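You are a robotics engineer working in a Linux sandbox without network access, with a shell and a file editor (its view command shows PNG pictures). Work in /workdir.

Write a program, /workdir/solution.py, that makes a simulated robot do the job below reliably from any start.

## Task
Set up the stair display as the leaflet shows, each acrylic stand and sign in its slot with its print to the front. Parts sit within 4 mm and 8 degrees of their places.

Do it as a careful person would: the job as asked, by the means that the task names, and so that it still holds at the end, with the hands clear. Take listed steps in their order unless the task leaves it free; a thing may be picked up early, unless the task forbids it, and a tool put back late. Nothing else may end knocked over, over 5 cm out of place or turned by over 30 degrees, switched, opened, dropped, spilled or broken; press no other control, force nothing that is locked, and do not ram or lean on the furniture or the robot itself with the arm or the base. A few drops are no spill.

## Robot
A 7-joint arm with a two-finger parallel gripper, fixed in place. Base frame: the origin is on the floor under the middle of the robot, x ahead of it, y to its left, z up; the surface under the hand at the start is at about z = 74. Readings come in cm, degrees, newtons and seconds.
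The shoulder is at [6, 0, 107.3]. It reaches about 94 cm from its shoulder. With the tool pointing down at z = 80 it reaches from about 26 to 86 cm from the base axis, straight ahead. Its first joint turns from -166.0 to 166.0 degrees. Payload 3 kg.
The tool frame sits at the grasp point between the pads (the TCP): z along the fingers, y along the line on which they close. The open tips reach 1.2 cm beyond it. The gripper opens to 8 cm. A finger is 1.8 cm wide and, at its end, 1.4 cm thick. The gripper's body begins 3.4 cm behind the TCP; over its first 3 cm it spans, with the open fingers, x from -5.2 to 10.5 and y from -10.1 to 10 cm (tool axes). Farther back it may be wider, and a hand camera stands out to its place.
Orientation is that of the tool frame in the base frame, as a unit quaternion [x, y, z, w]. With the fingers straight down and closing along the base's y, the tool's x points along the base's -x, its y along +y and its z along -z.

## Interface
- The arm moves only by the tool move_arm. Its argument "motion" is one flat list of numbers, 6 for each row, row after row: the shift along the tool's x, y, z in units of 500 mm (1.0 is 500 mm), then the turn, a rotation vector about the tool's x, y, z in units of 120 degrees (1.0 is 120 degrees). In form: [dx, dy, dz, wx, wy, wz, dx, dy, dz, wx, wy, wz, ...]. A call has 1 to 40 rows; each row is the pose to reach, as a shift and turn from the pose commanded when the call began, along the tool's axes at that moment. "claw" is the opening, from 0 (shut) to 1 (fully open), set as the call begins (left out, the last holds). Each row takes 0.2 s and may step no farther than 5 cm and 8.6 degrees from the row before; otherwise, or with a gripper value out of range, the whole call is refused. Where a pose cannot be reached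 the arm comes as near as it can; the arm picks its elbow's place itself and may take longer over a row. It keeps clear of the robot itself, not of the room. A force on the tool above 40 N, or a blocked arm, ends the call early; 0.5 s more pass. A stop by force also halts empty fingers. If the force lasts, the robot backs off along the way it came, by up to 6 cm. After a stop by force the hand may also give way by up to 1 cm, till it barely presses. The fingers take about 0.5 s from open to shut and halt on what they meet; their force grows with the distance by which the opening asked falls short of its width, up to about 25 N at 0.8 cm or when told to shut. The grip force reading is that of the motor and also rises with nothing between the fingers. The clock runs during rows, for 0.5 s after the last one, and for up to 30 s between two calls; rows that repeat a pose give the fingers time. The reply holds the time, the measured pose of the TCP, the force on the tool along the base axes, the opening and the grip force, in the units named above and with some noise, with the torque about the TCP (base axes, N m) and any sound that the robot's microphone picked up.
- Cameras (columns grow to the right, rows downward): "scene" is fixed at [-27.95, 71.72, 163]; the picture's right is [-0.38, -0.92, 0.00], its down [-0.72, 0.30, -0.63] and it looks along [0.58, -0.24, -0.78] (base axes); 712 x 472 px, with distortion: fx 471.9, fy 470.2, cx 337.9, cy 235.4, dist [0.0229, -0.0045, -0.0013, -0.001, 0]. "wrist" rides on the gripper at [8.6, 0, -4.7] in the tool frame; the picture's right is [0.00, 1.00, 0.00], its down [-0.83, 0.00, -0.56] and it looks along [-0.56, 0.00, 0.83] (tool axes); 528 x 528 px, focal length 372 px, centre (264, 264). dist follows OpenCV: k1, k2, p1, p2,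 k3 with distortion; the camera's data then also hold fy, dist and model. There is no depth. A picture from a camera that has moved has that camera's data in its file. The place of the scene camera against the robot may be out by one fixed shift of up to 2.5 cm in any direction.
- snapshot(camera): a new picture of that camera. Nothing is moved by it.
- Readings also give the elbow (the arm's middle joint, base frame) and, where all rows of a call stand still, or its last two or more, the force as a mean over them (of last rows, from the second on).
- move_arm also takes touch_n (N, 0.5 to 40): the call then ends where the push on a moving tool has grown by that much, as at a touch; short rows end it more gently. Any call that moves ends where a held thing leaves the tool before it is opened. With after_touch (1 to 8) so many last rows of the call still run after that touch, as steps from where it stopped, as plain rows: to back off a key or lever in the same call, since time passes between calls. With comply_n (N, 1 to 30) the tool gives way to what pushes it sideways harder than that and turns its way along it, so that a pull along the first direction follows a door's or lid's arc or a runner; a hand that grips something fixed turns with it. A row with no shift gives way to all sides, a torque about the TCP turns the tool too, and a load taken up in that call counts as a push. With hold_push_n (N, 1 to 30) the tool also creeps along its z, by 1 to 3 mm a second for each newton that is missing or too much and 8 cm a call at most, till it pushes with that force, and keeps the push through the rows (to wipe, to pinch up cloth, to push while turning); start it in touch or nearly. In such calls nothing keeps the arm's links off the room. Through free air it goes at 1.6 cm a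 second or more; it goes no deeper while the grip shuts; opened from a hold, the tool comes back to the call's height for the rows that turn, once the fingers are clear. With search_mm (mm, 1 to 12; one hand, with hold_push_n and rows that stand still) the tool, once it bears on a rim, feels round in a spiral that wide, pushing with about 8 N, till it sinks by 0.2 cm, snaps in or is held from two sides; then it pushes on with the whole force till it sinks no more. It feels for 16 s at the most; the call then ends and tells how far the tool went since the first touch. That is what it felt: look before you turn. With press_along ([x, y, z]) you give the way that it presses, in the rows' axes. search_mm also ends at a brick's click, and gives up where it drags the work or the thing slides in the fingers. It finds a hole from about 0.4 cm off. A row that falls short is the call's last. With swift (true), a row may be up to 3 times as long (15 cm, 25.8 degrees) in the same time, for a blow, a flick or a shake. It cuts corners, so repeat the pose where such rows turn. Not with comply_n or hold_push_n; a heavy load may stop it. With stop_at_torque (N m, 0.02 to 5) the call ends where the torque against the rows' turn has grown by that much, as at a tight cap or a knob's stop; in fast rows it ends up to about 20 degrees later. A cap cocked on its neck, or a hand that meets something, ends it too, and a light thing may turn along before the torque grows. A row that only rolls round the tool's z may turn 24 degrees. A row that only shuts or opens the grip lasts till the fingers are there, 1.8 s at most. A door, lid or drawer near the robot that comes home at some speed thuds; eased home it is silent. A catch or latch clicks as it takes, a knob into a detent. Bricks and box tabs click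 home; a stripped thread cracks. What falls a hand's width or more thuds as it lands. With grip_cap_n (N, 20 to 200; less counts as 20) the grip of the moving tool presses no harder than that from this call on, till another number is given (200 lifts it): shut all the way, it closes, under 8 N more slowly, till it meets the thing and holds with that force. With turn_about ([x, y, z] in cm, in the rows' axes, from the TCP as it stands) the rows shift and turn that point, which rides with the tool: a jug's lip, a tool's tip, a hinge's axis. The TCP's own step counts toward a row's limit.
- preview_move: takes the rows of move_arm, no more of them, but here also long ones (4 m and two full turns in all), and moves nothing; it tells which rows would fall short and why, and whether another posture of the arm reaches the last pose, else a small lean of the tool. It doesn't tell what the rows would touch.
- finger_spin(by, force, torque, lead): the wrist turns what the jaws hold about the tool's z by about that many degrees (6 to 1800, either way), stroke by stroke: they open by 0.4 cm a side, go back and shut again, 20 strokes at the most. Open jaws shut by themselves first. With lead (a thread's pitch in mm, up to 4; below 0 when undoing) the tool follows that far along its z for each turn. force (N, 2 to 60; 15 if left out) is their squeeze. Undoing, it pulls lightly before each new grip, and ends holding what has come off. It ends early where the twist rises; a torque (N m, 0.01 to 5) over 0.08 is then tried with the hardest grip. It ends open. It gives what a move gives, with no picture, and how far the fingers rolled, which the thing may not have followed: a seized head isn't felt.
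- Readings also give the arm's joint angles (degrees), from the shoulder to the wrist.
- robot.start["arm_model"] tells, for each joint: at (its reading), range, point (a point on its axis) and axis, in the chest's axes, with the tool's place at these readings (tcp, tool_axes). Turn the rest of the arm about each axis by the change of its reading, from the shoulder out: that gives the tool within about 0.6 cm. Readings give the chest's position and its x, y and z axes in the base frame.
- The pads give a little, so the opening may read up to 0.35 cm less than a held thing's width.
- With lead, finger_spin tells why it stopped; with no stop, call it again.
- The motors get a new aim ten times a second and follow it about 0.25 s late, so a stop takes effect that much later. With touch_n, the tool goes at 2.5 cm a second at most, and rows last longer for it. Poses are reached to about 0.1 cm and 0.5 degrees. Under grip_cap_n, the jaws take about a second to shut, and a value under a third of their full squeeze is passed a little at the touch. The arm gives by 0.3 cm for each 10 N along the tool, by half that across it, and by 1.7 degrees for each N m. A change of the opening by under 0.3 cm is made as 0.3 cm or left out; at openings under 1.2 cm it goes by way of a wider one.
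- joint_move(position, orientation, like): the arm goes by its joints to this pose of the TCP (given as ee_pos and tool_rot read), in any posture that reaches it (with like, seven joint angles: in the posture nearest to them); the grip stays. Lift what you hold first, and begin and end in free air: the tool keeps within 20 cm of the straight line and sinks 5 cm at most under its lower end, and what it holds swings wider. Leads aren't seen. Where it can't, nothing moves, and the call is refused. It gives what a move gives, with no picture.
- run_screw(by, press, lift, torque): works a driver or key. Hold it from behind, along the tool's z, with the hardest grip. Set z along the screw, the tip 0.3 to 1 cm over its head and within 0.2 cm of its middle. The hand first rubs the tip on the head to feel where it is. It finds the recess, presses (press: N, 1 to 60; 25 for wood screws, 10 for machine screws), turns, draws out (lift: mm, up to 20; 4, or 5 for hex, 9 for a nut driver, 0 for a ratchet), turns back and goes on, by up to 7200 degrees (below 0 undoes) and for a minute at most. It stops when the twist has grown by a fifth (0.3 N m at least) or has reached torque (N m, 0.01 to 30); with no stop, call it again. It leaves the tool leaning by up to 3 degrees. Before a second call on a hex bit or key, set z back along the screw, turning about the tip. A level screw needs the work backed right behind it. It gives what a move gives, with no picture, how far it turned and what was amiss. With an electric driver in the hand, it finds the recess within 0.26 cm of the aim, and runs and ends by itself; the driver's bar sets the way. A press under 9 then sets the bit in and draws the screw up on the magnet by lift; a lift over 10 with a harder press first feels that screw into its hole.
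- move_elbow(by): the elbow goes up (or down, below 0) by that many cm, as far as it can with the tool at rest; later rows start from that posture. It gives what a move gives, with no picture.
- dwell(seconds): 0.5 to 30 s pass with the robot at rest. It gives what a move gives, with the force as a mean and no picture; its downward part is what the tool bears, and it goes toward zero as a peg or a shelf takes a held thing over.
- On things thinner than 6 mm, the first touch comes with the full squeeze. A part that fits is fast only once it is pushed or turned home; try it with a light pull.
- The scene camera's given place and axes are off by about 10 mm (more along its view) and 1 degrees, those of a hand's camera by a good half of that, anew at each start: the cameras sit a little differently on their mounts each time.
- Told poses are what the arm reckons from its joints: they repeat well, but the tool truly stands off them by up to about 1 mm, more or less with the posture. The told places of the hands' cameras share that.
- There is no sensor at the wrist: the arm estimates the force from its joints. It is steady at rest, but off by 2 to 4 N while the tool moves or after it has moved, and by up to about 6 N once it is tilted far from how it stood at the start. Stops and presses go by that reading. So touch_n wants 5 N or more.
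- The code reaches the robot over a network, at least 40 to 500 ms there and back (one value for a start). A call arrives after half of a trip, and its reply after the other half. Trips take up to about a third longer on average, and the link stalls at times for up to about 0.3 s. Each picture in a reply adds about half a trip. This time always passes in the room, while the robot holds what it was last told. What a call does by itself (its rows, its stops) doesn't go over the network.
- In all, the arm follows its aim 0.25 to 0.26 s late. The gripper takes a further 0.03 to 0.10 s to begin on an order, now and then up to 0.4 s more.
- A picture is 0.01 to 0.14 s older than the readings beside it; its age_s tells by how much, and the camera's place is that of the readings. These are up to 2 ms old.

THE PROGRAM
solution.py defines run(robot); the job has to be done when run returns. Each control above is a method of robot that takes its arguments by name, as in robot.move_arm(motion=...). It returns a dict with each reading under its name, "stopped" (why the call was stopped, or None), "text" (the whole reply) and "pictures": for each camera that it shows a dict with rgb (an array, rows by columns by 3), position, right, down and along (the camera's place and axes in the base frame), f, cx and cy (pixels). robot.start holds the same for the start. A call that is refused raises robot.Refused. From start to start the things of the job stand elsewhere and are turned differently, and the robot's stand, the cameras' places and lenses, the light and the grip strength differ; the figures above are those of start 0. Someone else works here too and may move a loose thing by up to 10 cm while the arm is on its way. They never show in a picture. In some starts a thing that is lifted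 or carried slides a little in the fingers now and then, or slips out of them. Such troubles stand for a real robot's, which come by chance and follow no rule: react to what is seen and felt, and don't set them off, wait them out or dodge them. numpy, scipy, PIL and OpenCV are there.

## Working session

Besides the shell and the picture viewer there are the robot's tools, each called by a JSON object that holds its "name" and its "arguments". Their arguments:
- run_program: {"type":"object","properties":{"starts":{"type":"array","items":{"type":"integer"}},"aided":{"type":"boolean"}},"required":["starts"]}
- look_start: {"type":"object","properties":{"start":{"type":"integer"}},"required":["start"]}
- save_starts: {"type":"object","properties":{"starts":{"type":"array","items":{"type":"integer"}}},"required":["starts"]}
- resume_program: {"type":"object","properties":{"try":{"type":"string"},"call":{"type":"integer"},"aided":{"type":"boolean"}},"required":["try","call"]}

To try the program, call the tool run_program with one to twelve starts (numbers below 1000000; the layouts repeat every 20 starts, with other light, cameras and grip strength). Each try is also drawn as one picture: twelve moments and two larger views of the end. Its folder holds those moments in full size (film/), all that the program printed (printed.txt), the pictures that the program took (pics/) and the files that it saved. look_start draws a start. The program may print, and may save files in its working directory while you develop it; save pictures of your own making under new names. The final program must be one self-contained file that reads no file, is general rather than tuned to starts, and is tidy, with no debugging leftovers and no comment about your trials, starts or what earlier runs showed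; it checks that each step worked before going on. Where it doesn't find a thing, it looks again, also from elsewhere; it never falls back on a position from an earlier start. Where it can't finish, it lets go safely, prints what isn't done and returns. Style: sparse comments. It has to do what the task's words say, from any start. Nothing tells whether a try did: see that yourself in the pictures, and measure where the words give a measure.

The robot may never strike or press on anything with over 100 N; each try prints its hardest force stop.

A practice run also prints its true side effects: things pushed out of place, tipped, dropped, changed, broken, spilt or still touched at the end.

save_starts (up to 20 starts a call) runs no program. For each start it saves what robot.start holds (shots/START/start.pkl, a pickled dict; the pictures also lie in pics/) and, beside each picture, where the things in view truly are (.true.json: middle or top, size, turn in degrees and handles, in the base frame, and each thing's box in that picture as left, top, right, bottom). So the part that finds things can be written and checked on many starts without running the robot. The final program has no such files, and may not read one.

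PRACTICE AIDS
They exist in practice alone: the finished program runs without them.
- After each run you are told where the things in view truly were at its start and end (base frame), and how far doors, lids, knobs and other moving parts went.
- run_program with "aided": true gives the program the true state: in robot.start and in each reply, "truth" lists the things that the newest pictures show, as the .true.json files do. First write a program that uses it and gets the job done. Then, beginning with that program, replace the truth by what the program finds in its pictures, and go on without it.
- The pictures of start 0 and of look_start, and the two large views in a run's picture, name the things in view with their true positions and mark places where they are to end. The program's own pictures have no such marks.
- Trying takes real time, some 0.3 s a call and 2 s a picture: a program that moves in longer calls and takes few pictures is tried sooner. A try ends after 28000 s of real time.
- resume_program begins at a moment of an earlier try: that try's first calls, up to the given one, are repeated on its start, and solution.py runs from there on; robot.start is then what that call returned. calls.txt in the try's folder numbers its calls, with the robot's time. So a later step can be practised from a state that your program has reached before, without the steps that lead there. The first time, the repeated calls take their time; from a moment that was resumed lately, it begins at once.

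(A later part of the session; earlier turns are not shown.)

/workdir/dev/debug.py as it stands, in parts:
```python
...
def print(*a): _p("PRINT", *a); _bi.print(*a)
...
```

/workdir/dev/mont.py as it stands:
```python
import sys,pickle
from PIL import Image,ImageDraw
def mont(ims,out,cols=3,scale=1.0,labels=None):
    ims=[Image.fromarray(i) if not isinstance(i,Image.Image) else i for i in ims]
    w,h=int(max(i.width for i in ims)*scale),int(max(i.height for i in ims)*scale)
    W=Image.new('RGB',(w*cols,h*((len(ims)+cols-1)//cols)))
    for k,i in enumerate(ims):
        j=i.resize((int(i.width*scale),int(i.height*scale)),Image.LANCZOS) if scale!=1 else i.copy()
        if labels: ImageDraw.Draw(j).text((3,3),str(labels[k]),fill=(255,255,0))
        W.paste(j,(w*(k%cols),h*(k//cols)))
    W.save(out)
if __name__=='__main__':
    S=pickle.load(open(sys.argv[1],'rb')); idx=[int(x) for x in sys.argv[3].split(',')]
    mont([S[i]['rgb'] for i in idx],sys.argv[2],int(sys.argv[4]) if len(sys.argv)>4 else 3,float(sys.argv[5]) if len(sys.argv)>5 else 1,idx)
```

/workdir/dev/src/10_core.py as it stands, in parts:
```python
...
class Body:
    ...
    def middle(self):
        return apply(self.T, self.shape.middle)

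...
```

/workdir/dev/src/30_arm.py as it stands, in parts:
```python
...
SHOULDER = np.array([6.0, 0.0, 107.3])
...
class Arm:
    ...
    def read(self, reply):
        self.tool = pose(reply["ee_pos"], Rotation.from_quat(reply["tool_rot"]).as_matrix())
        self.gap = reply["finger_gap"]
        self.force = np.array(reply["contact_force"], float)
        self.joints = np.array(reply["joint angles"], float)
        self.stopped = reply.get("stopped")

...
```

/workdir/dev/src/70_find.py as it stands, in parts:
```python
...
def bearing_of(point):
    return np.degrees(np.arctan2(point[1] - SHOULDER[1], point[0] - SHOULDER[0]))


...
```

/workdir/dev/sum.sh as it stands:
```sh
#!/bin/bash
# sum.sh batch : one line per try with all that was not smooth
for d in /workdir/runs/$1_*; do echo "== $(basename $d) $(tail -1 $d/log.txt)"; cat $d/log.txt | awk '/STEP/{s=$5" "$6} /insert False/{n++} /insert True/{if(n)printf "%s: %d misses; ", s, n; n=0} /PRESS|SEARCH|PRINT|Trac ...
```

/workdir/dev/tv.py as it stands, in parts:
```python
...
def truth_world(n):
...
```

View /workdir/v/bright.png

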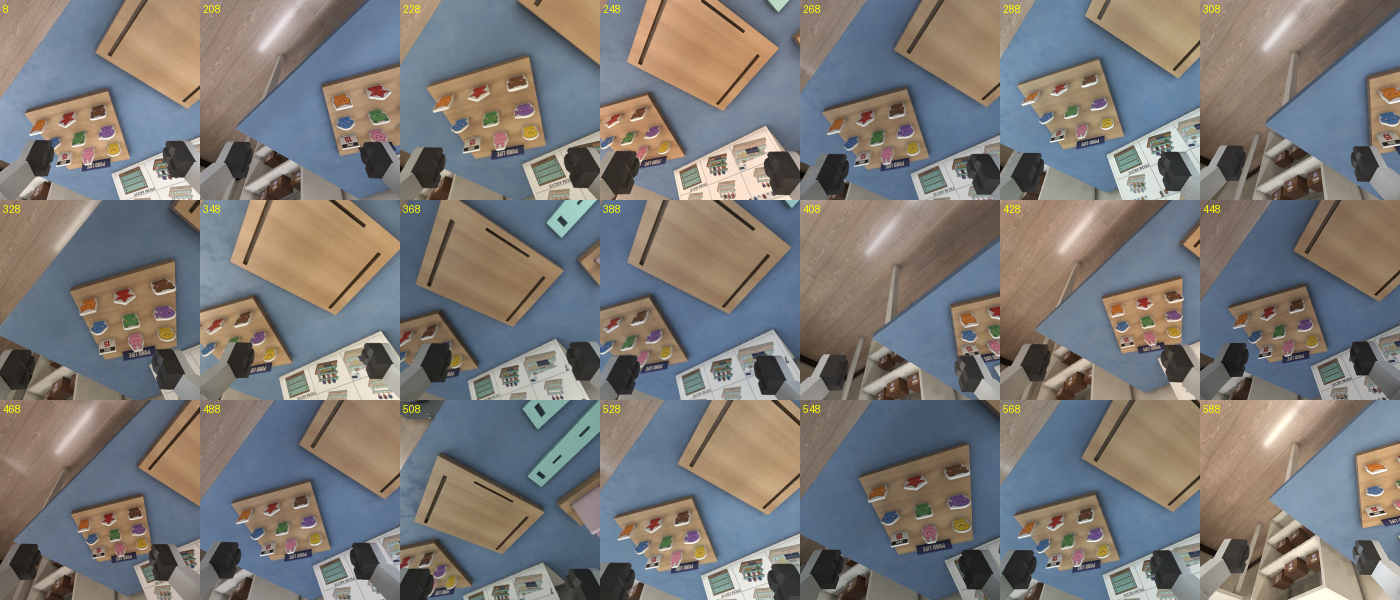

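{"name": "save_starts", "arguments": {"starts": [600,601,602,603,604,605,606,607,608,609,610,611,612,613,614,615,616,617,618,619]}}

```text
shots/600: start.pkl, pics/000_scene.true.json, pics/000_wrist.true.json
shots/601: start.pkl, pics/000_scene.true.json, pics/000_wrist.true.json
shots/602: start.pkl, pics/000_scene.true.json, pics/000_wrist.true.json
shots/603: start.pkl, pics/000_scene.true.json, pics/000_wrist.true.json
shots/604: start.pkl, pics/000_scene.true.json, pics/000_wrist.true.json
shots/605: start.pkl, pics/000_scene.true.json, pics/000_wrist.true.json
shots/606: start.pkl, pics/000_scene.true.json, pics/000_wrist.true.json
shots/607: start.pkl, pics/000_scene.true.json, pics/000_wrist.true.json
shots/608: start.pkl, pics/000_scene.true.json, pics/000_wrist.true.json
shots/609: start.pkl, pics/000_scene.true.json, pics/000_wrist.true.json
shots/610: start.pkl, pics/000_scene.true.json, pics/000_wrist.true.json
shots/611: start.pkl, pics/000_scene.true.json, pics/000_wrist.true.json
shots/612: start.pkl, pics/000_scene.true.json, pics/000_wrist.true.json
shots/613: start.pkl, pics/000_scene.true.json, pics/000_wrist.true.json
shots/614: start.pkl, pics/000_scene.true.json, pics/000_wrist.true.json
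shots/615: start.pkl, pics/000_scene.true.json, pics/000_wrist.true.json
shots/616: start.pkl, pics/000_scene.true.json, pics/000_wrist.true.json
shots/617: start.pkl, pics/000_scene.true.json, pics/000_wrist.true.json
shots/618: start.pkl, pics/000_scene.true.json, pics/000_wrist.true.json
shots/619: start.pkl, pics/000_scene.true.json, pics/000_wrist.true.json
```

{"name": "save_starts", "arguments": {"starts": [620,621,622,623,624,625,626,627,628,629,630,631,632,633,634,635,636,637,638,639]}}

```text
shots/620: start.pkl, pics/000_scene.true.json, pics/000_wrist.true.json
shots/621: start.pkl, pics/000_scene.true.json, pics/000_wrist.true.json
shots/622: start.pkl, pics/000_scene.true.json, pics/000_wrist.true.json
shots/623: start.pkl, pics/000_scene.true.json, pics/000_wrist.true.json
shots/624: start.pkl, pics/000_scene.true.json, pics/000_wrist.true.json
shots/625: start.pkl, pics/000_scene.true.json, pics/000_wrist.true.json
shots/626: start.pkl, pics/000_scene.true.json, pics/000_wrist.true.json
shots/627: start.pkl, pics/000_scene.true.json, pics/000_wrist.true.json
shots/628: start.pkl, pics/000_scene.true.json, pics/000_wrist.true.json
shots/629: start.pkl, pics/000_scene.true.json, pics/000_wrist.true.json
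shots/630: start.pkl, pics/000_scene.true.json, pics/000_wrist.true.json
shots/631: start.pkl, pics/000_scene.true.json, pics/000_wrist.true.json
shots/632: start.pkl, pics/000_scene.true.json, pics/000_wrist.true.json
shots/633: start.pkl, pics/000_scene.true.json, pics/000_wrist.true.json
shots/634: start.pkl, pics/000_scene.true.json, pics/000_wrist.true.json
shots/635: start.pkl, pics/000_scene.true.json, pics/000_wrist.true.json
shots/636: start.pkl, pics/000_scene.true.json, pics/000_wrist.true.json
shots/637: start.pkl, pics/000_scene.true.json, pics/000_wrist.true.json
shots/638: start.pkl, pics/000_scene.true.json, pics/000_wrist.true.json
shots/639: start.pkl, pics/000_scene.true.json, pics/000_wrist.true.json
```

```bash
cd /workdir && cat dev/t8.py; sed -n 40,80p dev/tv.py; cat shots/208/pics/000_scene.true.json | head -c 1200
```

```text
exec(open('/workdir/dev/tv.py').read())
print({k:len(v) for k,v in zip(list(STANDS)+['panel','shelf','plate'],GRIPS.values())})
order=sys.argv[1].split(',')
for n in map(int,sys.argv[2:]):
    w=truth_world(n); t0=time.time(); out=[]
    w.bare=np.array([w.base.T[:2,3]*k for k in (.6,.7)])
    for nm in ['side panel']*2+['shelf']*3+order+['name plate']:
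        parts=[p for p in w.parts if p.name==nm and p.T is not None and not (p.seat and p.seat.proper)]
        if not parts: out.append('none'); continue
        def goals(p):
            g=[s for s in w.seats(p) if s.proper]
            return [s for s in g if s.slot==g[0].slot] if nm=='shelf' else g
        for k in range(4):
            if not goals(parts[0]): break
            st=sorted([s for p in parts for s in w.steps(p,goals(p))[:1]],key=lambda s:s.cost)
            if not st: st=sorted([s for p in parts for s in w.detours(p,goals(p))[:1]],key=lambda s:s.cost)
            if not st: out.append(nm+' FAIL'); parts[0].sit(goals(parts[0])[0]); break
            st=st[0]; out.append(show(st) if len(sys.argv)<4 else f"{st.cost:.1f}{'' if st.seat.proper else '*'}"); st.part.sit(st.seat)
            if st.seat.proper: break
    print(n,round(time.time()-t0,1),*out,sep='\n' if len(sys.argv)<4 else ' ')
    for s,t in zip(w.shelves,g('shelf')): s.T=P(t,75)
    for s in w.shelves:
        if s.T is None: s.T=w.shelves[0].T@shift(0,-7,0)
    for k,nm in enumerate(['bear','star','cat','fish','frog','cloud','bird','rabbit','price']):
        p=[s for s in w.stands if s.name==nm][0]; p.sit([q for q in w.seats(p) if q.slot==('tray',k)][0])
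    w.plate.sit([q for q in w.seats(w.plate) if q.slot=='tray'][0])
    return w
def show(st):
    g=GRIPS[st.part.shape][st.grip]; T=st.seat.T@st.release@g.tool; A=st.part.T@st.take@g.tool
    return f"{st.part.name[:6]} c{st.cost:.1f} w{g.width:.1f} tcp{g.tool[:3,3].round(1)} tilt{np.degrees(np.arccos(-A[2,2])):.0f}/{np.degrees(np.arccos(-T[2,2])):.0f} {st.seat.slot} rel{st.release[1,3]:.1f}/{np.degrees(rotvec(st.release)[0]):.0f}"
{"time_s": 0.0, "things": [{"name": "display base", "centre": [38.2, 42.2, 75.1], "size": [27.0, 20.0, 2.2], "yaw": -121.0, "tilt": 0, "foot_top_z": [74.0, 76.2], "box": [256, 207, 374, 271]}, {"name": "stepped side panel", "centre": [28.4, 70.1, 80.6], "size": [15.6, 0.8, 11.2], "yaw": -41.0, "tilt": 0, "foot_top_z": [75.0, 86.2], "box": [201, 251, 236, 341]}, {"name": "stepped side panel", "centre": [32.4, 74.6, 80.6], "size": [15.6, 0.8, 11.2], "yaw": -41.0, "tilt": 0, "foot_top_z": [75.0, 86.2], "box": [172, 247, 210, 336]}, {"name": "slotted shelf", "centre": [1.9, 57.5, 74.5], "size": [25.6, 4.4, 1.0], "yaw": -44.0, "tilt": 0, "foot_top_z": [74.0, 75.0], "box": [304, 327, 363, 466]}, {"name": "slotted shelf", "centre": [7.8, 62.3, 74.5], "size": [25.6, 4.4, 1.0], "yaw": -46.0, "tilt": 0, "foot_top_z": [74.0, 75.0], "box": [260, 316, 330, 448]}, {"name": "slotted shelf", "centre": [18.5, 63.2, 74.5], "size": [25.6, 4.4, 1.0], "yaw": -37.0, "tilt": 0, "foot_top_z": [74.0, 75.0], "box": [242, 283, 294, 397]}, {"name": "frog acrylic stand", "centre": [62.6, 20.6, 77.9], "size": [4.1, 0.5, 5.7], "yaw": -72.0, "tilt": 0, "foot_top_z": [75.0, 80.7], "box": [337, 146, 347, 164]}, {"n
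```

```bash
cd /workdir && cat > dev/t26.py <<'EOF'
exec(open('/workdir/dev/tv.py').read())
for n in map(int,sys.argv[1:]):
    try: w=truth_world(n)
    except Exception as e: print(n,'incomplete'); continue
    f=lambda b: f"{bearing_of(b.middle):.0f}/{np.linalg.norm(b.middle[:2]-SHOULDER[:2]):.0f}"
    print(n,*[f(b) for b in (w.base,w.tray,w.plate,w.rack,*w.shelves)])
EOF
python3 dev/t26.py 8 $(seq 208 20 588) | cut -c1-70; (python3 dev/t8.py cloud,star,fish,cat,rabbit,bear,frog,bird,price $(seq 600 619) > v/p1.txt 2>&1 &  python3 dev/t8.py cloud,star,fish,cat,rabbit,bear,frog,bird,price $(seq 620 639) > v/p2.txt 2>&1; wait); cat v/p1.txt v/p2.txt
```

```text
8 53/53 20/63 20/75 71/76 94/58 88/62 79/64
208 53/53 20/63 20/75 71/76 94/58 88/62 79/64
228 53/53 20/63 20/75 71/76 94/58 88/62 79/64
248 53/53 20/63 20/75 71/76 94/58 88/62 79/64
268 53/53 20/63 20/75 71/76 94/58 88/62 79/64
288 53/53 20/63 20/75 71/76 94/58 88/62 79/64
308 53/53 20/63 20/75 71/76 94/58 88/62 79/64
328 53/53 20/63 20/75 71/76 94/58 88/62 79/64
348 53/53 20/63 20/75 71/76 94/58 88/62 79/64
368 53/53 20/63 20/75 71/76 94/58 88/62 79/64
388 53/53 20/63 20/75 71/76 94/58 88/62 79/64
408 53/53 20/63 20/75 71/76 94/58 88/62 79/64
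428 53/53 20/63 20/75 71/76 94/58 88/62 79/64
448 53/53 20/63 20/75 71/76 94/58 88/62 79/64
468 53/53 20/63 20/75 71/76 94/58 88/62 79/64
488 53/53 20/63 20/75 71/76 94/58 88/62 79/64
508 53/53 20/63 20/75 71/76 94/58 88/62 79/64
528 53/53 20/63 20/75 71/76 94/58 88/62 79/64
548 53/53 20/63 20/75 71/76 94/58 88/62 79/64
568 53/53 20/63 20/75 71/76 94/58 88/62 79/64
588 53/53 20/63 20/75 71/76 94/58 88/62 79/64
{'cloud': 226, 'star': 226, 'fish': 226, 'cat': 226, 'rabbit': 226, 'bear': 226, 'frog': 226, 'price': 248, 'bird': 226, 'panel': 204, 'shelf': 192, 'plate': 276}
600 6.9 1.1 13.9* 1.0 0.1 2.7 0.1 0.0 0.1 0.0 1.7 1.9 2.7 2.1 2.0 2.5 6.6
601 7.1 0.8 3.4 0.1 0.1 0.5 0.0 0.2 0.2 1.6 1.9 3.0 2.4 2.6 3.3 6.6
602 7.3 0.7 0.8 0.1 0.1 4.6 0.0 0.2 0.1 1.4 1.9 2.5 2.9 2.3 2.6 6.9
603 5.6 1.8 4.3 0.1 0.1 0.5 0.0 0.0 0.0 1.4 1.9 2.5 1.9 1.7 2.5 12.2
604 6.7 1.2 14.3* 0.4 0.1 0.1 1.0 0.0 0.3 0.2 1.7 1.9 2.5 2.8 2.4 2.5 6.6
605 6.3 0.1 0.5 0.1 0.1 0.1 0.0 0.1 0.0 1.7 1.9 2.5 2.5 2.0 2.5 6.7
606 6.2 0.9 2.4 0.1 0.5 1.3 0.0 0.1 0.0 1.4 1.9 2.5 2.9 2.2 2.7 7.0
607 5.2 0.8 2.1 0.1 0.1 0.6 0.0 0.0 0.0 1.7 1.9 2.5 1.8 1.6 2.5 7.3
608 5.2 0.0 0.2 0.1 0.1 0.1 0.0 0.1 0.0 1.4 1.9 2.6 2.6 2.8 2.7 6.7
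609 5.5 0.9 2.3 0.1 0.2 0.7 0.0 0.2 0.1 1.4 1.9 2.5 3.0 5.5 2.9 7.2
610 5.5 0.0 1.0 0.1 0.1 0.5 0.0 0.2 0.0 1.4 1.9 2.5 2.5 2.0 2.5 6.6
611 5.5 0.4 1.9 0.1 0.1 0.1 0.0 0.0 0.0 1.7 1.9 2.5 1.7 1.5 2.5 7.8
612 6.1 0.2 1.2 0.1 0.1 0.7 0.0 0.2 0.1 1.4 1.9 2.5 3.1 5.5 2.9 7.3
613 6.2 0.0 0.4 0.1 0.1 0.1 0.1 0.3 0.2 1.4 1.9 2.6 3.0 5.5 2.8 7.1
614 6.1 0.0 0.9 0.1 0.1 0.1 0.0 0.1 0.0 1.7 1.9 2.5 2.2 2.0 2.5 6.6
615 5.9 0.3 0.7 0.1 0.1 0.2 0.2 0.3 0.3 1.7 1.9 2.6 3.2 2.8 2.7 6.6
616 6.3 0.5 1.5 0.1 0.8 1.2 0.1 0.3 0.1 1.5 1.9 2.6 4.5 4.1 4.2 6.6
617 6.3 0.0 0.9 0.1 0.1 0.1 0.1 0.3 0.1 1.7 1.9 2.6 4.4 4.0 3.9 6.6
618 6.6 0.5 11.8* 0.0 0.1 0.2 0.7 0.0 0.0 0.0 1.7 1.9 2.5 1.7 1.6 2.5 6.9
619 5.1 0.0 1.4 0.1 0.9 0.1 0.3 0.2 0.2 1.7 1.9 2.5 6.5 2.6 3.6 7.1
{'cloud': 226, 'star': 226, 'fish': 226, 'cat': 226, 'rabbit': 226, 'bear': 226, 'frog': 226, 'price': 248, 'bird': 226, 'panel': 204, 'shelf': 192, 'plate': 276}
620 6.8 1.1 13.9* 1.0 0.1 2.7 0.1 0.0 0.1 0.0 1.7 1.9 2.7 2.1 2.0 2.5 6.6
621 7.0 0.8 3.4 0.1 0.1 0.5 0.0 0.2 0.2 1.6 1.9 3.0 2.4 2.6 3.3 6.6
622 7.1 0.8 1.7 0.1 0.1 4.0 0.0 0.2 0.1 1.4 1.9 2.5 2.9 2.3 2.6 6.9
623 5.6 1.8 4.3 0.1 0.1 0.5 0.0 0.0 0.0 1.4 1.9 2.5 1.9 1.7 2.5 12.2
624 6.9 1.2 14.3* 0.4 0.1 0.1 0.9 0.0 0.3 0.2 1.7 1.9 2.5 2.8 2.4 2.5 6.6
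625 6.4 0.1 0.5 0.1 0.1 0.1 0.0 0.1 0.0 1.7 1.9 2.5 2.5 2.0 2.5 6.7
626 6.4 0.9 2.4 0.1 0.5 1.3 0.0 0.1 0.0 1.4 1.9 2.5 2.9 2.2 2.7 7.0
627 5.3 0.8 2.1 0.1 0.1 0.6 0.0 0.0 0.0 1.7 1.9 2.5 1.8 1.6 2.5 7.3
628 5.3 0.0 0.2 0.1 0.1 0.1 0.0 0.1 0.0 1.4 1.9 2.6 2.6 2.8 2.7 6.7
629 5.6 0.9 2.3 0.1 0.2 0.7 0.0 0.2 0.1 1.4 1.9 2.5 3.0 5.5 2.9 7.2
630 5.5 0.0 1.0 0.1 0.1 0.5 0.0 0.2 0.0 1.4 1.9 2.5 2.5 2.0 2.5 6.6
631 5.7 0.4 1.9 0.1 0.1 0.1 0.0 0.0 0.0 1.7 1.9 2.5 1.7 1.5 2.5 7.8
632 6.2 0.2 1.2 0.1 0.1 0.7 0.0 0.2 0.1 1.4 1.9 2.5 3.1 5.5 2.9 7.3
633 6.2 0.0 0.4 0.1 0.1 0.1 0.1 0.3 0.2 1.4 1.9 2.6 3.0 5.5 2.8 7.1
634 6.1 0.0 0.9 0.1 0.1 0.1 0.0 0.1 0.0 1.7 1.9 2.5 2.2 2.0 2.5 6.6
635 5.9 0.3 0.7 0.1 0.1 0.2 0.2 0.3 0.3 1.7 1.9 2.6 3.2 2.8 2.7 6.6
636 6.4 0.5 1.4 0.1 0.8 1.2 0.1 0.3 0.1 1.5 1.9 2.6 4.5 4.1 4.2 6.6
637 6.4 0.0 0.9 0.1 0.1 0.1 0.1 0.3 0.1 1.7 1.9 2.6 4.4 4.0 3.9 6.6
638 6.7 0.5 11.8* 0.0 0.1 0.2 0.7 0.0 0.0 0.0 1.7 1.9 2.5 1.7 1.6 2.5 6.9
639 5.2 0.0 1.4 0.1 0.9 0.1 0.3 0.2 0.2 1.7 1.9 2.5 6.5 2.6 3.6 7.1
```

{"name": "run_program", "arguments": {"starts": [41,49,54,588,548,603,604,619], "aided": true}}

```text
start 41: the program ran to its end; ended at 566 s after 309 calls; force stops 0; side effects: none; picture: runs/017_start41/film.png
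truly, at the start (base frame, cm): display base middle [29.8, 47.8, 75.1], turned -140.0 degrees; stepped side panel middle [28.5, 81.0, 80.6], turned -51.0 degrees; stepped side panel middle [33.2, 84.8, 80.6], turned -51.0 degrees; slotted shelf middle [-0.5, 61.3, 74.5], turned -36.0 degrees; slotted shelf middle [8.3, 64.1, 74.5], turned -45.0 degrees; slotted shelf middle [15.7, 73.7, 74.5], turned -46.0 degrees; frog acrylic stand middle [52.6, 22.4, 77.9], turned -28.0 degrees; price sign middle [63.2, 25.2, 77.7], turned -28.0 degrees; bird acrylic stand middle [49.1, 32.8, 77.7], turned -28.0 degrees; cat acrylic stand middle [56.1, 12.0, 78.0], turned -28.0 degrees; rabbit acrylic stand middle [56.2, 29.0, 78.3], turned -28.0 degrees; bear acrylic stand middle [42.0, 19.6, 77.9], turned -28.0 degrees; cloud acrylic stand middle [59.7, 18.6, 77.7], turned -28.0 degrees; star acrylic stand middle [49.1, 15.8, 78.0], turned -28.0 degrees; fish acrylic stand middle [45.6, 26.1, 77.7], turned -28.0 degrees; name plate middle [59.6, 35.4, 77.0], turned -28.0 degrees
truly, at the end (base frame, cm): display base middle [29.7, 47.8, 75.1], turned -140.0 degrees; stepped side panel middle [38.8, 53.8, 80.4], turned -50.0 degrees; stepped side panel middle [22.2, 40.0, 80.4], turned -50.0 degrees; slotted shelf middle [27.1, 51.0, 78.3], turned -140.0 degrees; slotted shelf middle [30.4, 47.0, 81.9], turned -140.0 degrees; slotted shelf middle [33.7, 43.1, 85.5], turned -140.0 degrees; frog acrylic stand middle [32.0, 55.2, 80.6], turned -140.0 degrees; price sign middle [27.1, 51.0, 80.5], turned -140.0 degrees; bird acrylic stand middle [22.2, 46.9, 80.5], turned -141.0 degrees; cat acrylic stand middle [35.3, 51.2, 84.4], turned -140.0 degrees; rabbit acrylic stand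 middle [30.4, 47.0, 84.7], turned -140.0 degrees; bear acrylic stand middle [25.5, 42.9, 84.2], turned -140.0 degrees; cloud acrylic stand middle [38.7, 47.2, 87.7], turned -140.0 degrees; star acrylic stand middle [33.7, 43.1, 88.0], turned -140.0 degrees; fish acrylic stand middle [28.8, 39.0, 87.7], turned -140.0 degrees; name plate middle [24.3, 54.3, 76.8], turned -140.0 degrees
The display is set up.

start 49: the program ran to its end; ended at 581 s after 301 calls; force stops 0; side effects: none; picture: runs/017_start49/film.png
truly, at the start (base frame, cm): display base middle [56.1, 21.5, 75.1], turned -87.0 degrees; stepped side panel middle [70.2, 54.2, 80.6], turned -84.0 degrees; stepped side panel middle [76.2, 54.8, 80.6], turned -84.0 degrees; slotted shelf middle [44.2, 52.1, 74.5], turned -91.0 degrees; slotted shelf middle [51.7, 56.0, 74.5], turned -86.0 degrees; slotted shelf middle [61.1, 50.8, 74.5], turned -100.0 degrees; frog acrylic stand middle [59.7, -7.1, 77.9], turned -88.0 degrees; price sign middle [67.4, -14.8, 77.7], turned -88.0 degrees; bird acrylic stand middle [66.9, 1.1, 77.7], turned -88.0 degrees; cat acrylic stand middle [52.4, -15.4, 78.0], turned -88.0 degrees; rabbit acrylic stand middle [67.2, -6.8, 78.3], turned -88.0 degrees; bear acrylic stand middle [51.9, 0.6, 77.9], turned -88.0 degrees; cloud acrylic stand middle [59.9, -15.1, 77.7], turned -88.0 degrees; star acrylic stand middle [52.2, -7.3, 78.0], turned -88.0 degrees; fish acrylic stand middle [59.4, 0.9, 77.7], turned -88.0 degrees; name plate middle [74.5, -6.6, 77.0], turned -88.0 degrees
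truly, at the end (base frame, cm): display base middle [56.1, 21.5, 75.1], turned -87.0 degrees; stepped side panel middle [56.7, 32.3, 80.4], turned 3.0 degrees; stepped side panel middle [57.8, 10.7, 80.4], turned 3.0 degrees; slotted shelf middle [51.9, 21.3, 78.3], turned -87.0 degrees; slotted shelf middle [57.1, 21.6, 81.9], turned -87.0 degrees; slotted shelf middle [62.2, 21.8, 85.5], turned -87.0 degrees; frog acrylic stand middle [51.5, 27.6, 80.6], turned -87.0 degrees; price sign middle [51.9, 21.3, 80.5], turned -87.0 degrees; bird acrylic stand middle [52.2, 14.8, 80.5], turned -87.0 degrees; cat acrylic stand middle [56.7, 28.0, 84.4], turned -87.0 degrees; rabbit acrylic stand middle [57.1, 21.6, 84.7], turned -87.0 degrees; bear acrylic stand middle [57.4, 15.2, 84.2], turned -87.0 degrees; cloud acrylic stand middle [61.9, 28.2, 87.7], turned -87.0 degrees; star acrylic stand middle [62.2, 21.8, 88.0], turned -87.0 degrees; fish acrylic stand middle [62.5, 15.3, 87.7], turned -87.0 degrees; name plate middle [47.6, 21.0, 76.8], turned -87.0 degrees
The display is set up.

start 54: the program ran to its end; ended at 603 s after 333 calls; force stops 0; side effects: none; picture: runs/017_start54/film.png
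truly, at the start (base frame, cm): display base middle [47.2, -37.4, 75.1], turned -32.0 degrees; stepped side panel middle [75.7, -23.0, 80.6], turned -103.0 degrees; stepped side panel middle [81.5, -24.3, 80.6], turned -103.0 degrees; slotted shelf middle [66.2, 5.2, 74.5], turned 40.0 degrees; slotted shelf middle [65.8, -6.7, 74.5], turned -137.0 degrees; slotted shelf middle [65.6, -16.7, 74.5], turned -134.0 degrees; frog acrylic stand middle [21.5, -55.0, 77.9], turned -147.0 degrees; price sign middle [18.9, -65.7, 77.7], turned -147.0 degrees; bird acrylic stand middle [32.3, -57.0, 77.7], turned -147.0 degrees; cat acrylic stand middle [10.7, -53.1, 78.0], turned -147.0 degrees; rabbit acrylic stand middle [25.6, -61.3, 78.3], turned -147.0 degrees; bear acrylic stand middle [24.2, -44.4, 77.9], turned -147.0 degrees; cloud acrylic stand middle [14.8, -59.4, 77.7], turned -147.0 degrees; star acrylic stand middle [17.5, -48.7, 78.0], turned -147.0 degrees; fish acrylic stand middle [28.2, -50.7, 77.7], turned -147.0 degrees; name plate middle [29.6, -67.4, 77.0], turned -147.0 degrees
truly, at the end (base frame, cm): display base middle [47.2, -37.4, 75.1], turned -32.0 degrees; stepped side panel middle [57.0, -42.2, 80.4], turned 58.0 degrees; stepped side panel middle [38.7, -30.7, 80.4], turned 58.0 degrees; slotted shelf middle [47.7, -36.6, 81.9], turned -32.0 degrees; slotted shelf middle [45.0, -41.0, 78.3], turned 148.0 degrees; slotted shelf middle [50.5, -32.2, 85.5], turned 148.0 degrees; frog acrylic stand middle [39.5, -37.6, 80.6], turned -32.0 degrees; price sign middle [44.9, -41.0, 80.5], turned -32.0 degrees; bird acrylic stand middle [50.4, -44.5, 80.5], turned -32.0 degrees; cat acrylic stand middle [42.3, -33.2, 84.4], turned -33.0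 degrees; rabbit acrylic stand middle [47.8, -36.6, 84.7], turned -31.0 degrees; bear acrylic stand middle [53.1, -40.0, 84.2], turned -32.0 degrees; cloud acrylic stand middle [45.1, -28.8, 87.7], turned -32.0 degrees; star acrylic stand middle [50.5, -32.2, 88.0], turned -32.0 degrees; fish acrylic stand middle [56.0, -35.6, 87.7], turned -32.0 degrees; name plate middle [42.7, -44.6, 76.8], turned -32.0 degrees
side panel: the side panel slipped out of the fingers
shelf: it has been moved
The display is set up.

start 588: the program ran to its end; ended at 472 s after 290 calls; force stops 0; side effects: none; picture: runs/017_start588/film.png
truly, at the start (base frame, cm): display base middle [38.2, 42.2, 75.1], turned -121.0 degrees; stepped side panel middle [28.4, 70.1, 80.6], turned -41.0 degrees; stepped side panel middle [32.4, 74.6, 80.6], turned -41.0 degrees; slotted shelf middle [1.9, 57.5, 74.5], turned -44.0 degrees; slotted shelf middle [7.8, 62.3, 74.5], turned -46.0 degrees; slotted shelf middle [18.5, 63.2, 74.5], turned -37.0 degrees; frog acrylic stand middle [62.6, 20.6, 77.9], turned -72.0 degrees; price sign middle [72.2, 15.3, 77.7], turned -72.0 degrees; bird acrylic stand middle [67.4, 30.5, 77.7], turned -72.0 degrees; cat acrylic stand middle [57.9, 10.8, 78.0], turned -72.0 degrees; rabbit acrylic stand middle [69.8, 22.9, 78.3], turned -72.0 degrees; bear acrylic stand middle [53.0, 26.0, 77.9], turned -72.0 degrees; cloud acrylic stand middle [65.0, 13.0, 77.7], turned -72.0 degrees; star acrylic stand middle [55.5, 18.4, 78.0], turned -72.0 degrees; fish acrylic stand middle [60.2, 28.2, 77.7], turned -72.0 degrees; name plate middle [76.7, 25.1, 77.0], turned -72.0 degrees
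truly, at the end (base frame, cm): display base middle [38.2, 42.2, 75.1], turned -121.0 degrees; stepped side panel middle [44.7, 50.8, 80.4], turned -31.0 degrees; stepped side panel middle [33.6, 32.4, 80.4], turned -31.0 degrees; slotted shelf middle [43.4, 39.0, 85.5], turned -121.0 degrees; slotted shelf middle [34.5, 44.4, 78.3], turned -121.0 degrees; slotted shelf middle [38.9, 41.7, 81.9], turned -121.0 degrees; frog acrylic stand middle [37.8, 49.9, 80.6], turned -121.0 degrees; price sign middle [34.5, 44.4, 80.5], turned -121.0 degrees; bird acrylic stand middle [31.2, 39.0, 80.5], turned -121.0 degrees; cat acrylic stand middle [42.2, 47.2, 84.4], turned -121.0 degrees; rabbit acrylic stand middle [38.9, 41.7, 84.7], turned -121.0 degrees; bear acrylic stand middle [35.6, 36.2, 84.2], turned -121.0 degrees; cloud acrylic stand middle [46.7, 44.5, 87.7], turned -121.0 degrees; star acrylic stand middle [43.4, 39.0, 88.0], turned -121.0 degrees; fish acrylic stand middle [40.0, 33.5, 87.7], turned -121.0 degrees; name plate middle [30.9, 46.6, 76.8], turned -121.0 degrees
The display is set up.

start 548: the program ran to its end; ended at 451 s after 279 calls; force stops 0; side effects: none; picture: runs/017_start548/film.png
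truly, at the start (base frame, cm): display base middle [38.2, 42.2, 75.1], turned -121.0 degrees; stepped side panel middle [28.4, 70.1, 80.6], turned -41.0 degrees; stepped side panel middle [32.4, 74.6, 80.6], turned -41.0 degrees; slotted shelf middle [1.9, 57.5, 74.5], turned -44.0 degrees; slotted shelf middle [7.8, 62.3, 74.5], turned -46.0 degrees; slotted shelf middle [18.5, 63.2, 74.5], turned -37.0 degrees; frog acrylic stand middle [62.6, 20.6, 77.9], turned -72.0 degrees; price sign middle [72.2, 15.3, 77.7], turned -72.0 degrees; bird acrylic stand middle [67.4, 30.5, 77.7], turned -72.0 degrees; cat acrylic stand middle [57.9, 10.8, 78.0], turned -72.0 degrees; rabbit acrylic stand middle [69.8, 22.9, 78.3], turned -72.0 degrees; bear acrylic stand middle [53.0, 26.0, 77.9], turned -72.0 degrees; cloud acrylic stand middle [65.0, 13.0, 77.7], turned -72.0 degrees; star acrylic stand middle [55.5, 18.4, 78.0], turned -72.0 degrees; fish acrylic stand middle [60.2, 28.2, 77.7], turned -72.0 degrees; name plate middle [76.7, 25.1, 77.0], turned -72.0 degrees
truly, at the end (base frame, cm): display base middle [38.2, 42.2, 75.1], turned -121.0 degrees; stepped side panel middle [44.8, 50.8, 80.4], turned -31.0 degrees; stepped side panel middle [33.5, 32.3, 80.4], turned -31.0 degrees; slotted shelf middle [43.4, 39.0, 85.5], turned -121.0 degrees; slotted shelf middle [34.5, 44.4, 78.3], turned -121.0 degrees; slotted shelf middle [38.9, 41.7, 81.9], turned -121.0 degrees; frog acrylic stand middle [37.9, 49.9, 80.6], turned -121.0 degrees; price sign middle [34.6, 44.4, 80.5], turned -122.0 degrees; bird acrylic stand middle [31.2, 39.0, 80.5], turned -121.0 degrees; cat acrylic stand middle [42.2, 47.2, 84.4], turned -121.0 degrees; rabbit acrylic stand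 middle [38.9, 41.7, 84.7], turned -122.0 degrees; bear acrylic stand middle [35.6, 36.2, 84.2], turned -121.0 degrees; cloud acrylic stand middle [46.7, 44.5, 87.7], turned -121.0 degrees; star acrylic stand middle [43.3, 39.0, 88.0], turned -121.0 degrees; fish acrylic stand middle [40.0, 33.5, 87.7], turned -121.0 degrees; name plate middle [30.9, 46.6, 76.8], turned -121.0 degrees
The display is set up.

start 603: the program ran to its end; ended at 517 s after 286 calls; force stops 0; side effects: none; picture: runs/017_start603/film.png
truly, at the start (base frame, cm): display base middle [48.6, 52.9, 75.1], turned 142.0 degrees; stepped side panel middle [33.4, 83.2, 80.6], turned -63.0 degrees; stepped side panel middle [38.7, 86.0, 80.6], turned -63.0 degrees; slotted shelf middle [9.1, 65.0, 74.5], turned -49.0 degrees; slotted shelf middle [20.0, 67.0, 74.5], turned -51.0 degrees; slotted shelf middle [21.4, 76.5, 74.5], turned -43.0 degrees; frog acrylic stand middle [69.4, 26.0, 77.9], turned -47.0 degrees; price sign middle [80.3, 25.3, 77.7], turned -47.0 degrees; bird acrylic stand middle [69.3, 36.9, 77.7], turned -47.0 degrees; cat acrylic stand middle [69.4, 15.0, 78.0], turned -47.0 degrees; rabbit acrylic stand middle [74.8, 31.1, 78.3], turned -47.0 degrees; bear acrylic stand middle [58.4, 26.6, 77.9], turned -47.0 degrees; cloud acrylic stand middle [74.9, 20.2, 77.7], turned -47.0 degrees; star acrylic stand middle [63.9, 20.8, 78.0], turned -47.0 degrees; fish acrylic stand middle [63.9, 31.7, 77.7], turned -47.0 degrees; name plate middle [80.1, 36.1, 77.0], turned -47.0 degrees
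truly, at the end (base frame, cm): display base middle [48.6, 52.8, 75.1], turned 142.0 degrees; stepped side panel middle [56.3, 45.2, 80.4], turned -128.0 degrees; stepped side panel middle [39.3, 58.5, 80.4], turned -128.0 degrees; slotted shelf middle [51.1, 56.1, 78.3], turned -38.0 degrees; slotted shelf middle [47.9, 52.0, 81.9], turned -38.0 degrees; slotted shelf middle [44.7, 47.9, 85.5], turned 142.0 degrees; frog acrylic stand middle [56.2, 52.1, 80.6], turned 142.0 degrees; price sign middle [51.2, 56.0, 80.5], turned 142.0 degrees; bird acrylic stand middle [46.1, 60.0, 80.5], turned 142.0 degrees; cat acrylic stand middle [52.9, 48.0, 84.4], turned 142.0 degrees; rabbit acrylic stand middle [47.9, 52.0, 84.7], turned 141.0 degrees; bear acrylic stand middle [42.9, 55.9, 84.2], turned 142.0 degrees; cloud acrylic stand middle [49.8, 44.0, 87.7], turned 142.0 degrees; star acrylic stand middle [44.7, 47.9, 88.0], turned 142.0 degrees; fish acrylic stand middle [39.7, 51.9, 87.7], turned 142.0 degrees; name plate middle [53.9, 59.5, 76.8], turned 142.0 degrees
The display is set up.

start 604: the program ran to its end; ended at 510 s after 299 calls; force stops 0; side effects: none; picture: runs/017_start604/film.png
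truly, at the start (base frame, cm): display base middle [63.7, 25.6, 75.1], turned 0.0 degrees; stepped side panel middle [74.5, 50.1, 80.6], turned -76.0 degrees; stepped side panel middle [80.3, 51.5, 80.6], turned -76.0 degrees; slotted shelf middle [42.7, 59.5, 74.5], turned -93.0 degrees; slotted shelf middle [51.1, 53.0, 74.5], turned -88.0 degrees; slotted shelf middle [59.6, 59.5, 74.5], turned -84.0 degrees; frog acrylic stand middle [56.3, -10.6, 77.9], turned -81.0 degrees; price sign middle [64.9, -17.3, 77.7], turned -81.0 degrees; bird acrylic stand middle [62.5, -1.5, 77.7], turned -81.0 degrees; cat acrylic stand middle [50.1, -19.6, 78.0], turned -81.0 degrees; rabbit acrylic stand middle [63.7, -9.4, 78.3], turned -81.0 degrees; bear acrylic stand middle [47.7, -3.8, 77.9], turned -81.0 degrees; cloud acrylic stand middle [57.5, -18.5, 77.7], turned -81.0 degrees; star acrylic stand middle [48.9, -11.7, 78.0], turned -81.0 degrees; fish acrylic stand middle [55.1, -2.7, 77.7], turned -81.0 degrees; name plate middle [70.9, -8.3, 77.0], turned -81.0 degrees
truly, at the end (base frame, cm): display base middle [63.7, 25.6, 75.1], turned 0.0 degrees; stepped side panel middle [52.9, 26.9, 80.4], turned 90.0 degrees; stepped side panel middle [74.5, 26.8, 80.4], turned 90.0 degrees; slotted shelf middle [63.7, 21.4, 78.3], turned 180.0 degrees; slotted shelf middle [63.7, 26.7, 81.9], turned 180.0 degrees; slotted shelf middle [63.8, 31.9, 85.5], turned 0.0 degrees; frog acrylic stand middle [57.4, 21.4, 80.6], turned 0.0 degrees; price sign middle [63.8, 21.4, 80.5], turned 0.0 degrees; bird acrylic stand middle [70.1, 21.3, 80.5], turned 0.0 degrees; cat acrylic stand middle [57.3, 26.7, 84.4], turned -1.0 degrees; rabbit acrylic stand middle [63.7,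 26.7, 84.7], turned -1.0 degrees; bear acrylic stand middle [70.1, 26.7, 84.2], turned -1.0 degrees; cloud acrylic stand middle [57.4, 31.9, 87.7], turned 0.0 degrees; star acrylic stand middle [63.7, 31.9, 88.0], turned 0.0 degrees; fish acrylic stand middle [70.2, 31.8, 87.7], turned 0.0 degrees; name plate middle [63.7, 17.1, 76.8], turned 0.0 degrees
The display is set up.

start 619: the program ran to its end; ended at 564 s after 292 calls; force stops 0; side effects: none; picture: runs/017_start619/film.png
truly, at the start (base frame, cm): display base middle [41.8, 65.7, 75.1], turned -134.0 degrees; stepped side panel middle [15.0, 75.4, 80.6], turned -65.0 degrees; stepped side panel middle [20.4, 78.0, 80.6], turned -65.0 degrees; slotted shelf middle [2.7, 51.1, 74.5], turned -53.0 degrees; slotted shelf middle [5.8, 61.1, 74.5], turned 133.0 degrees; slotted shelf middle [10.1, 66.0, 74.5], turned -45.0 degrees; frog acrylic stand middle [54.5, 23.8, 77.9], turned -23.0 degrees; price sign middle [64.8, 27.6, 77.7], turned -23.0 degrees; bird acrylic stand middle [50.1, 33.8, 77.7], turned -23.0 degrees; cat acrylic stand middle [58.9, 13.8, 78.0], turned -23.0 degrees; rabbit acrylic stand middle [57.4, 30.7, 78.3], turned -23.0 degrees; bear acrylic stand middle [44.2, 20.0, 77.9], turned -23.0 degrees; cloud acrylic stand middle [61.9, 20.7, 77.7], turned -23.0 degrees; star acrylic stand middle [51.6, 16.9, 78.0], turned -23.0 degrees; fish acrylic stand middle [47.2, 26.9, 77.7], turned -23.0 degrees; name plate middle [60.3, 37.4, 77.0], turned -23.0 degrees
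truly, at the end (base frame, cm): display base middle [41.8, 65.7, 75.1], turned -134.0 degrees; stepped side panel middle [35.2, 57.1, 80.4], turned -44.0 degrees; stepped side panel middle [50.1, 72.7, 80.4], turned -44.0 degrees; slotted shelf middle [38.6, 68.6, 78.3], turned 46.0 degrees; slotted shelf middle [42.5, 64.9, 81.9], turned -134.0 degrees; slotted shelf middle [46.2, 61.4, 85.5], turned 46.0 degrees; frog acrylic stand middle [43.1, 73.2, 80.6], turned -134.0 degrees; price sign middle [38.6, 68.6, 80.5], turned -133.0 degrees; bird acrylic stand middle [34.2, 64.0, 80.5], turned -134.0 degrees; cat acrylic stand middle [46.9, 69.5, 84.4], turned -134.0 degrees; rabbit acrylic stand middle [42.5, 64.9, 84.7], turned -134.0 degrees; bear acrylic stand middle [38.1, 60.3, 84.2], turned -134.0 degrees; cloud acrylic stand middle [50.7, 66.0, 87.7], turned -133.0 degrees; star acrylic stand middle [46.2, 61.3, 88.0], turned -134.0 degrees; fish acrylic stand middle [41.8, 56.7, 87.7], turned -134.0 degrees; name plate middle [35.6, 71.6, 76.8], turned -134.0 degrees
The display is set up.
```

```bash
cd /workdir && dev/sum.sh 017; ls runs | tail -12
```

```text
== 017_start41 [309 566s p77] real 596 cpu 41
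p14] fault side panel high ; p15] fault side panel high ; p15] PRESS side panel ; p48] detect tray [53.95 25.02 76.08] ; p64] detect base [29.75 47.74 76.25] ; 

== 017_start49 [301 581s p73] real 618 cpu 37
side panel: 3 misses; 

== 017_start54 [333 603s p85] real 629 cpu 42
p15] PRINT side panel: the side panel; p15] SEARCH side panel ; p35] detect shelf [ 60.51 -15.52 74.95]; p35] PRINT shelf: it has been moved; p79] detect tray [ 23.13 -57.54 76.04]; 

== 017_start548 [279 451s p71] real 513 cpu 36

== 017_start588 [290 472s p73] real 538 cpu 37
name plate: 1 misses; 

== 017_start603 [286 516s p71] real 579 cpu 36
name plate: 1 misses; 

== 017_start604 [299 510s p76] real 548 cpu 38
p35] detect tray [ 59.3 -10.06 76.13]; 

== 017_start619 [292 564s p73] real 605 cpu 36
p67] detect tray [55.73 26.56 76.1 ]; 

013_start49
013_start51
013_start54
013_start58
017_start41
017_start49
017_start54
017_start548
017_start588
017_start603
017_start604
017_start619
```

```bash
cd /workdir && sed -n 8,32p runs/017_start41/log.txt | cut -c1-190; grep -B4 -A4 "detect tray\|detect base" runs/017_start41/log.txt | tail -24 | cut -c1-170;  grep -B5 -A12 "insert False" runs/017_start49/log.txt | cut -c1-190 | head -40
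```

```text
[22 49s p10] survey mount [ 0.05 -0.11  0.47] [ 0.5 -0.3 -0.5] base [29.72 47.7  76.21] [  -0.    -0.  -140.2] bare 1023 [5, 1, 3, 2, 7, 0, 4, 8, 6]
[23 49s p10] STEP side panel c0.8 w0.8 tcp[5.7 9.8 0. ] tilt15/14 -> ('groove', -1) True rel0.2/0
[25 52s p11]   fit rack+2 v1 q0.79/0.85 n313 [ 0.01  0.01 -0.01] [-0.  0.  0.]
[25 52s p11]   fit side panel+0 v1 q0.82/0.81 n101 [ 0.01 -0.    0.03] [0.  0.4 0. ]
[29 59s p11]   picked gap 0.79 q [ 56.  63.  22.  57.  -7.  55. -60.]
[31 63s p12]   held truth-est [-0.01 -0.02 -0.09] tilt 2
[31 63s p12]   fit side panel+0 v1 q0.78/0.79 n64 [-0.03  0.05 -0.01] [-0.   0.9 -0.2]
[31 63s p12]   fit base+0 v1 q0.90/0.91 n180 [-0.02  0.05 -0.  ] [-0. -0. -0.]
[34 68s p12]   stop: stopped in row 9: the force on the tool changed by as much a [] [42.45, 49.43, 85.87] [1.5, -1.4, 1.1] 0.79
[35 69s p12]   stop: stopped in row 6: the force on the tool changed by as much a [] [42.44, 49.39, 85.74] [1.7, -2.5, 3.1] 0.79
[36 71s p12]   insert True left 0.44 of 1.22 off [ 0.2  -0.05] [ 3.6 -7.2 10.8]
[41 78s p14]   fit base+1 v1 q0.46/0.92 n292 [ 0.04 -0.05  0.01] [ 0.  -0.   0.1]
[41 78s p14]   fit side panel+0 v1 q0.80/0.81 n164 [0.17 0.02 0.58] [-0.1  5.   0.3]
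[41 78s p14]   fault side panel high
[43 80s p15]   fit base+1 v2 q0.81/0.90 n593 [0.   0.   0.02] [-0.  -0.  -0.1]
[43 80s p15]   fit side panel+0 v2 q0.81/0.81 n326 [0.17 0.04 0.55] [-0.1  5.   0.4]
[43 80s p15]   fault side panel high
[43 80s p15] PRESS side panel
[45 90s p15]   stop: stopped in row 28: the force on the tool changed by as much  [] [38.97, 53.65, 84.21] [-1.4, -0.1, 0.2] 0.0
[51 99s p16]   fit base+1 v1 q0.47/0.95 n293 [ 0.01 -0.02 -0.  ] [ 0. -0.  0.]
[51 99s p16]   fit side panel+0 v1 q0.81/0.81 n154 [-0.04  0.03 -0.03] [-0.  -0.1  0.2]
[52 99s p16] STEP side panel c3.3 w5.2 tcp[ 5.2  9.8 -0.2] tilt27/27 -> ('groove', 1) True rel0.2/0
[54 106s p17]   fit rack+1 v1 q0.67/0.87 n227 [-0.02 -0.05 -0.  ] [0.  0.  0.1]
[54 106s p17]   fit side panel+0 v1 q0.51/0.50 n118 [-0.   -0.01 -0.01] [ 0.1  0.1 -0. ]
[58 112s p17]   picked gap 5.17 q [  59.   71.   27.   47.  -51.   48. -127.]
[9 10s p4] detect shelf [-0.27 61.29 74.98] [  0.    0.  143.5]
[9 10s p4] detect shelf [ 8.52 64.08 74.96] [  0.    0.  134.8]
[9 10s p4] detect shelf [15.99 73.65 74.98] [ -0.   0. 134.]
[9 10s p4] detect rack [31.2  82.78 76.17] [ -0.   -0.  -51.1]
--
[184 319s p46]   fit cat+0 v1 q0.81/0.84 n50 [-0.02 -0.    0.01] [ 0.  -0.2  0. ]
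[185 319s p46] STEP rabbit c1.9 w0.5 tcp[-0.7  6.2  0. ] tilt15/15 -> ('shelf', 1, 1) True rel0.4/0
[187 324s p47]   fit tray+6 v1 q0.59/0.62 n435 [-0.01  0.02  0.01] [-0.   0.  -0.1]
[187 324s p47]   fit tray+6 v1 q0.59/0.62 n435 [-0.01  0.02  0.01] [-0.   0.  -0.1]
[189 328s p48] detect tray [53.95 25.02 76.08] [  0.    0.  -28.3]
[191 333s p49]   fit tray+6 v1 q0.60/0.67 n435 [ 0.04 -0.04  0.01] [-0.   0.  -0.1]
[191 333s p49]   fit rabbit+0 v1 q0.63/0.68 n62 [-0.   -0.02  0.01] [ 0.1 -0.1 -0. ]
[195 339s p49]   picked gap 0.43 q [ 11.  28.  20. 124. -47.  30. -82.]
[197 345s p50]   held truth-est [-0.11  0.08 -0.02] tilt 0
--
[255 456s p63]   fit bird+0 v1 q0.59/0.61 n71 [-0.    0.01  0.  ] [-0.1  0.1  0.1]
[255 456s p63]   fit base+12 v1 q0.51/0.52 n316 [-0.01 -0.01  0.01] [ 0. -0.  0.]
[255 456s p63]   fit base+12 v1 q0.53/0.51 n312 [-0.01 -0.01  0.01] [ 0. -0. -0.]
[257 460s p64]   held truth-est [-0.01  0.08  0.01] tilt 16
[257 460s p64] detect base [29.75 47.74 76.25] [  -0.2    0.  -140.1]
[259 466s p65]   held truth-est [-0.02  0.07 -0.04] tilt 0
[259 466s p65]   fit bird+0 v1 q0.62/0.60 n71 [-0. -0.  0.] [ 0.  -0.1  0.2]
[259 466s p65]   fit base+12 v1 q0.68/0.82 n514 [-0.    0.01  0.  ] [-0.  0. -0.]
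[262 470s p66]   held truth-est [-0.03  0.08  0.05] tilt 0
[49 118s p16]   held truth-est [-0.03 -0.03  0.06] tilt 1
[49 118s p16]   fit side panel+0 v1 q0.67/0.67 n120 [-0.01 -0.02 -0.07] [-0.3  0.5  0.3]
[49 118s p16]   fit base+1 v1 q0.97/0.97 n89 [0.03 0.03 0.01] [ 0.  -0.  -0.1]
[52 124s p16]   stop: stopped in row 9: the force on the tool changed by as much a [] [62.92, 11.34, 85.74] [-1.7, 0.7, 3.0] 5.21
[53 125s p16]   stop: stopped in row 5: the force on the tool changed by as much a [] [62.92, 11.33, 85.74] [-1.2, 1.3, 2.7] 5.21
[53 125s p16]   insert False left 0.78 of 1.22 off [0.47 0.03] [-1.2  1.3  2.7]
[57 129s p17]   held truth-est [-0.04 -0.03  0.11] tilt 1
[57 129s p17]   fit side panel+0 v1 q0.69/0.68 n122 [ 0.   -0.   -0.02] [-0.1  0.1 -0. ]
[57 129s p17]   fit base+1 v1 q0.96/0.96 n86 [-0.01  0.02  0.  ] [ 0. -0. -0.]
[59 134s p17]   stop: stopped in row 9: the force on the tool changed by as much a [] [62.96, 11.31, 85.76] [0.2, 0.9, 2.8] 5.21
[60 136s p17]   stop: stopped in row 5: the force on the tool changed by as much a [] [62.93, 11.32, 85.73] [-0.3, 1.2, 2.3] 5.21
[60 136s p17]   insert False left 0.74 of 1.22 off [0.42 0.03] [-0.3  1.2  2.3]
[64 140s p18]   held truth-est [-0.01 -0.03  0.11] tilt 2
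[64 140s p18]   fit side panel+0 v1 q0.68/0.67 n122 [ 0.   -0.01 -0.01] [0. 0. 0.]
[64 140s p18]   fit base+1 v1 q0.96/0.96 n86 [ 0.04 -0.    0.  ] [ 0. -0.  0.]
[66 144s p18]   stop: stopped in row 8: the force on the tool changed by as much a [] [63.07, 11.28, 85.96] [-1.3, -0.9, 2.8] 5.21
[67 146s p18]   stop: stopped in row 4: the force on the tool changed by as much a [] [63.05, 11.27, 85.93] [-0.8, -0.5, 0.7] 5.21
[67 146s p18]   insert False left 0.93 of 1.22 off [0.51 0.  ] [-0.8 -0.5  0.7]
[71 149s p19]   held truth-est [ 0.05 -0.02  0.18] tilt 2
[71 149s p19]   fit side panel+0 v1 q0.68/0.68 n122 [-0.   -0.01  0.01] [0. 0. 0.]
[71 149s p19]   fit base+1 v1 q0.96/0.96 n86 [-0.01 -0.01  0.  ] [ 0. -0. -0.]
[73 155s p19]   insert True left 0.0 of 1.22 off [-0.    0.04] [-0.4  0.   1. ]
[78 165s p21]   fit base+2 v1 q0.88/0.94 n529 [-0.02 -0.03 -0.01] [0. 0. 0.]
[78 165s p21]   fit side panel+0 v1 q0.85/0.86 n153 [-0.    0.   -0.01] [-0.1  0.  -0. ]
[79 165s p21] STEP shelf c0.1 w4.4 tcp[0.1 0.  0.5] tilt12/12 -> ('step', 0) True rel0.0/0
[81 171s p22]   fit shelf+0 v1 q0.84/0.83 n148 [ 0.01  0.02 -0.1 ] [-0.   0.  -0.1]
[85 178s p22]   picked gap 4.35 q [ 24.  56.  38.  91. -45.  60.  -9.]
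[87 182s p23]   held truth-est [ 0.07 -0.12  0.07] tilt 0
[87 182s p23]   fit shelf+0 v1 q0.84/0.83 n89 [-0.05  0.01 -0.07] [-0.6 -0.   0. ]
[87 182s p23]   fit base+2 v1 q0.89/0.96 n53 [-0.01 -0.   -0.  ] [ 0. -0.  0.]
```

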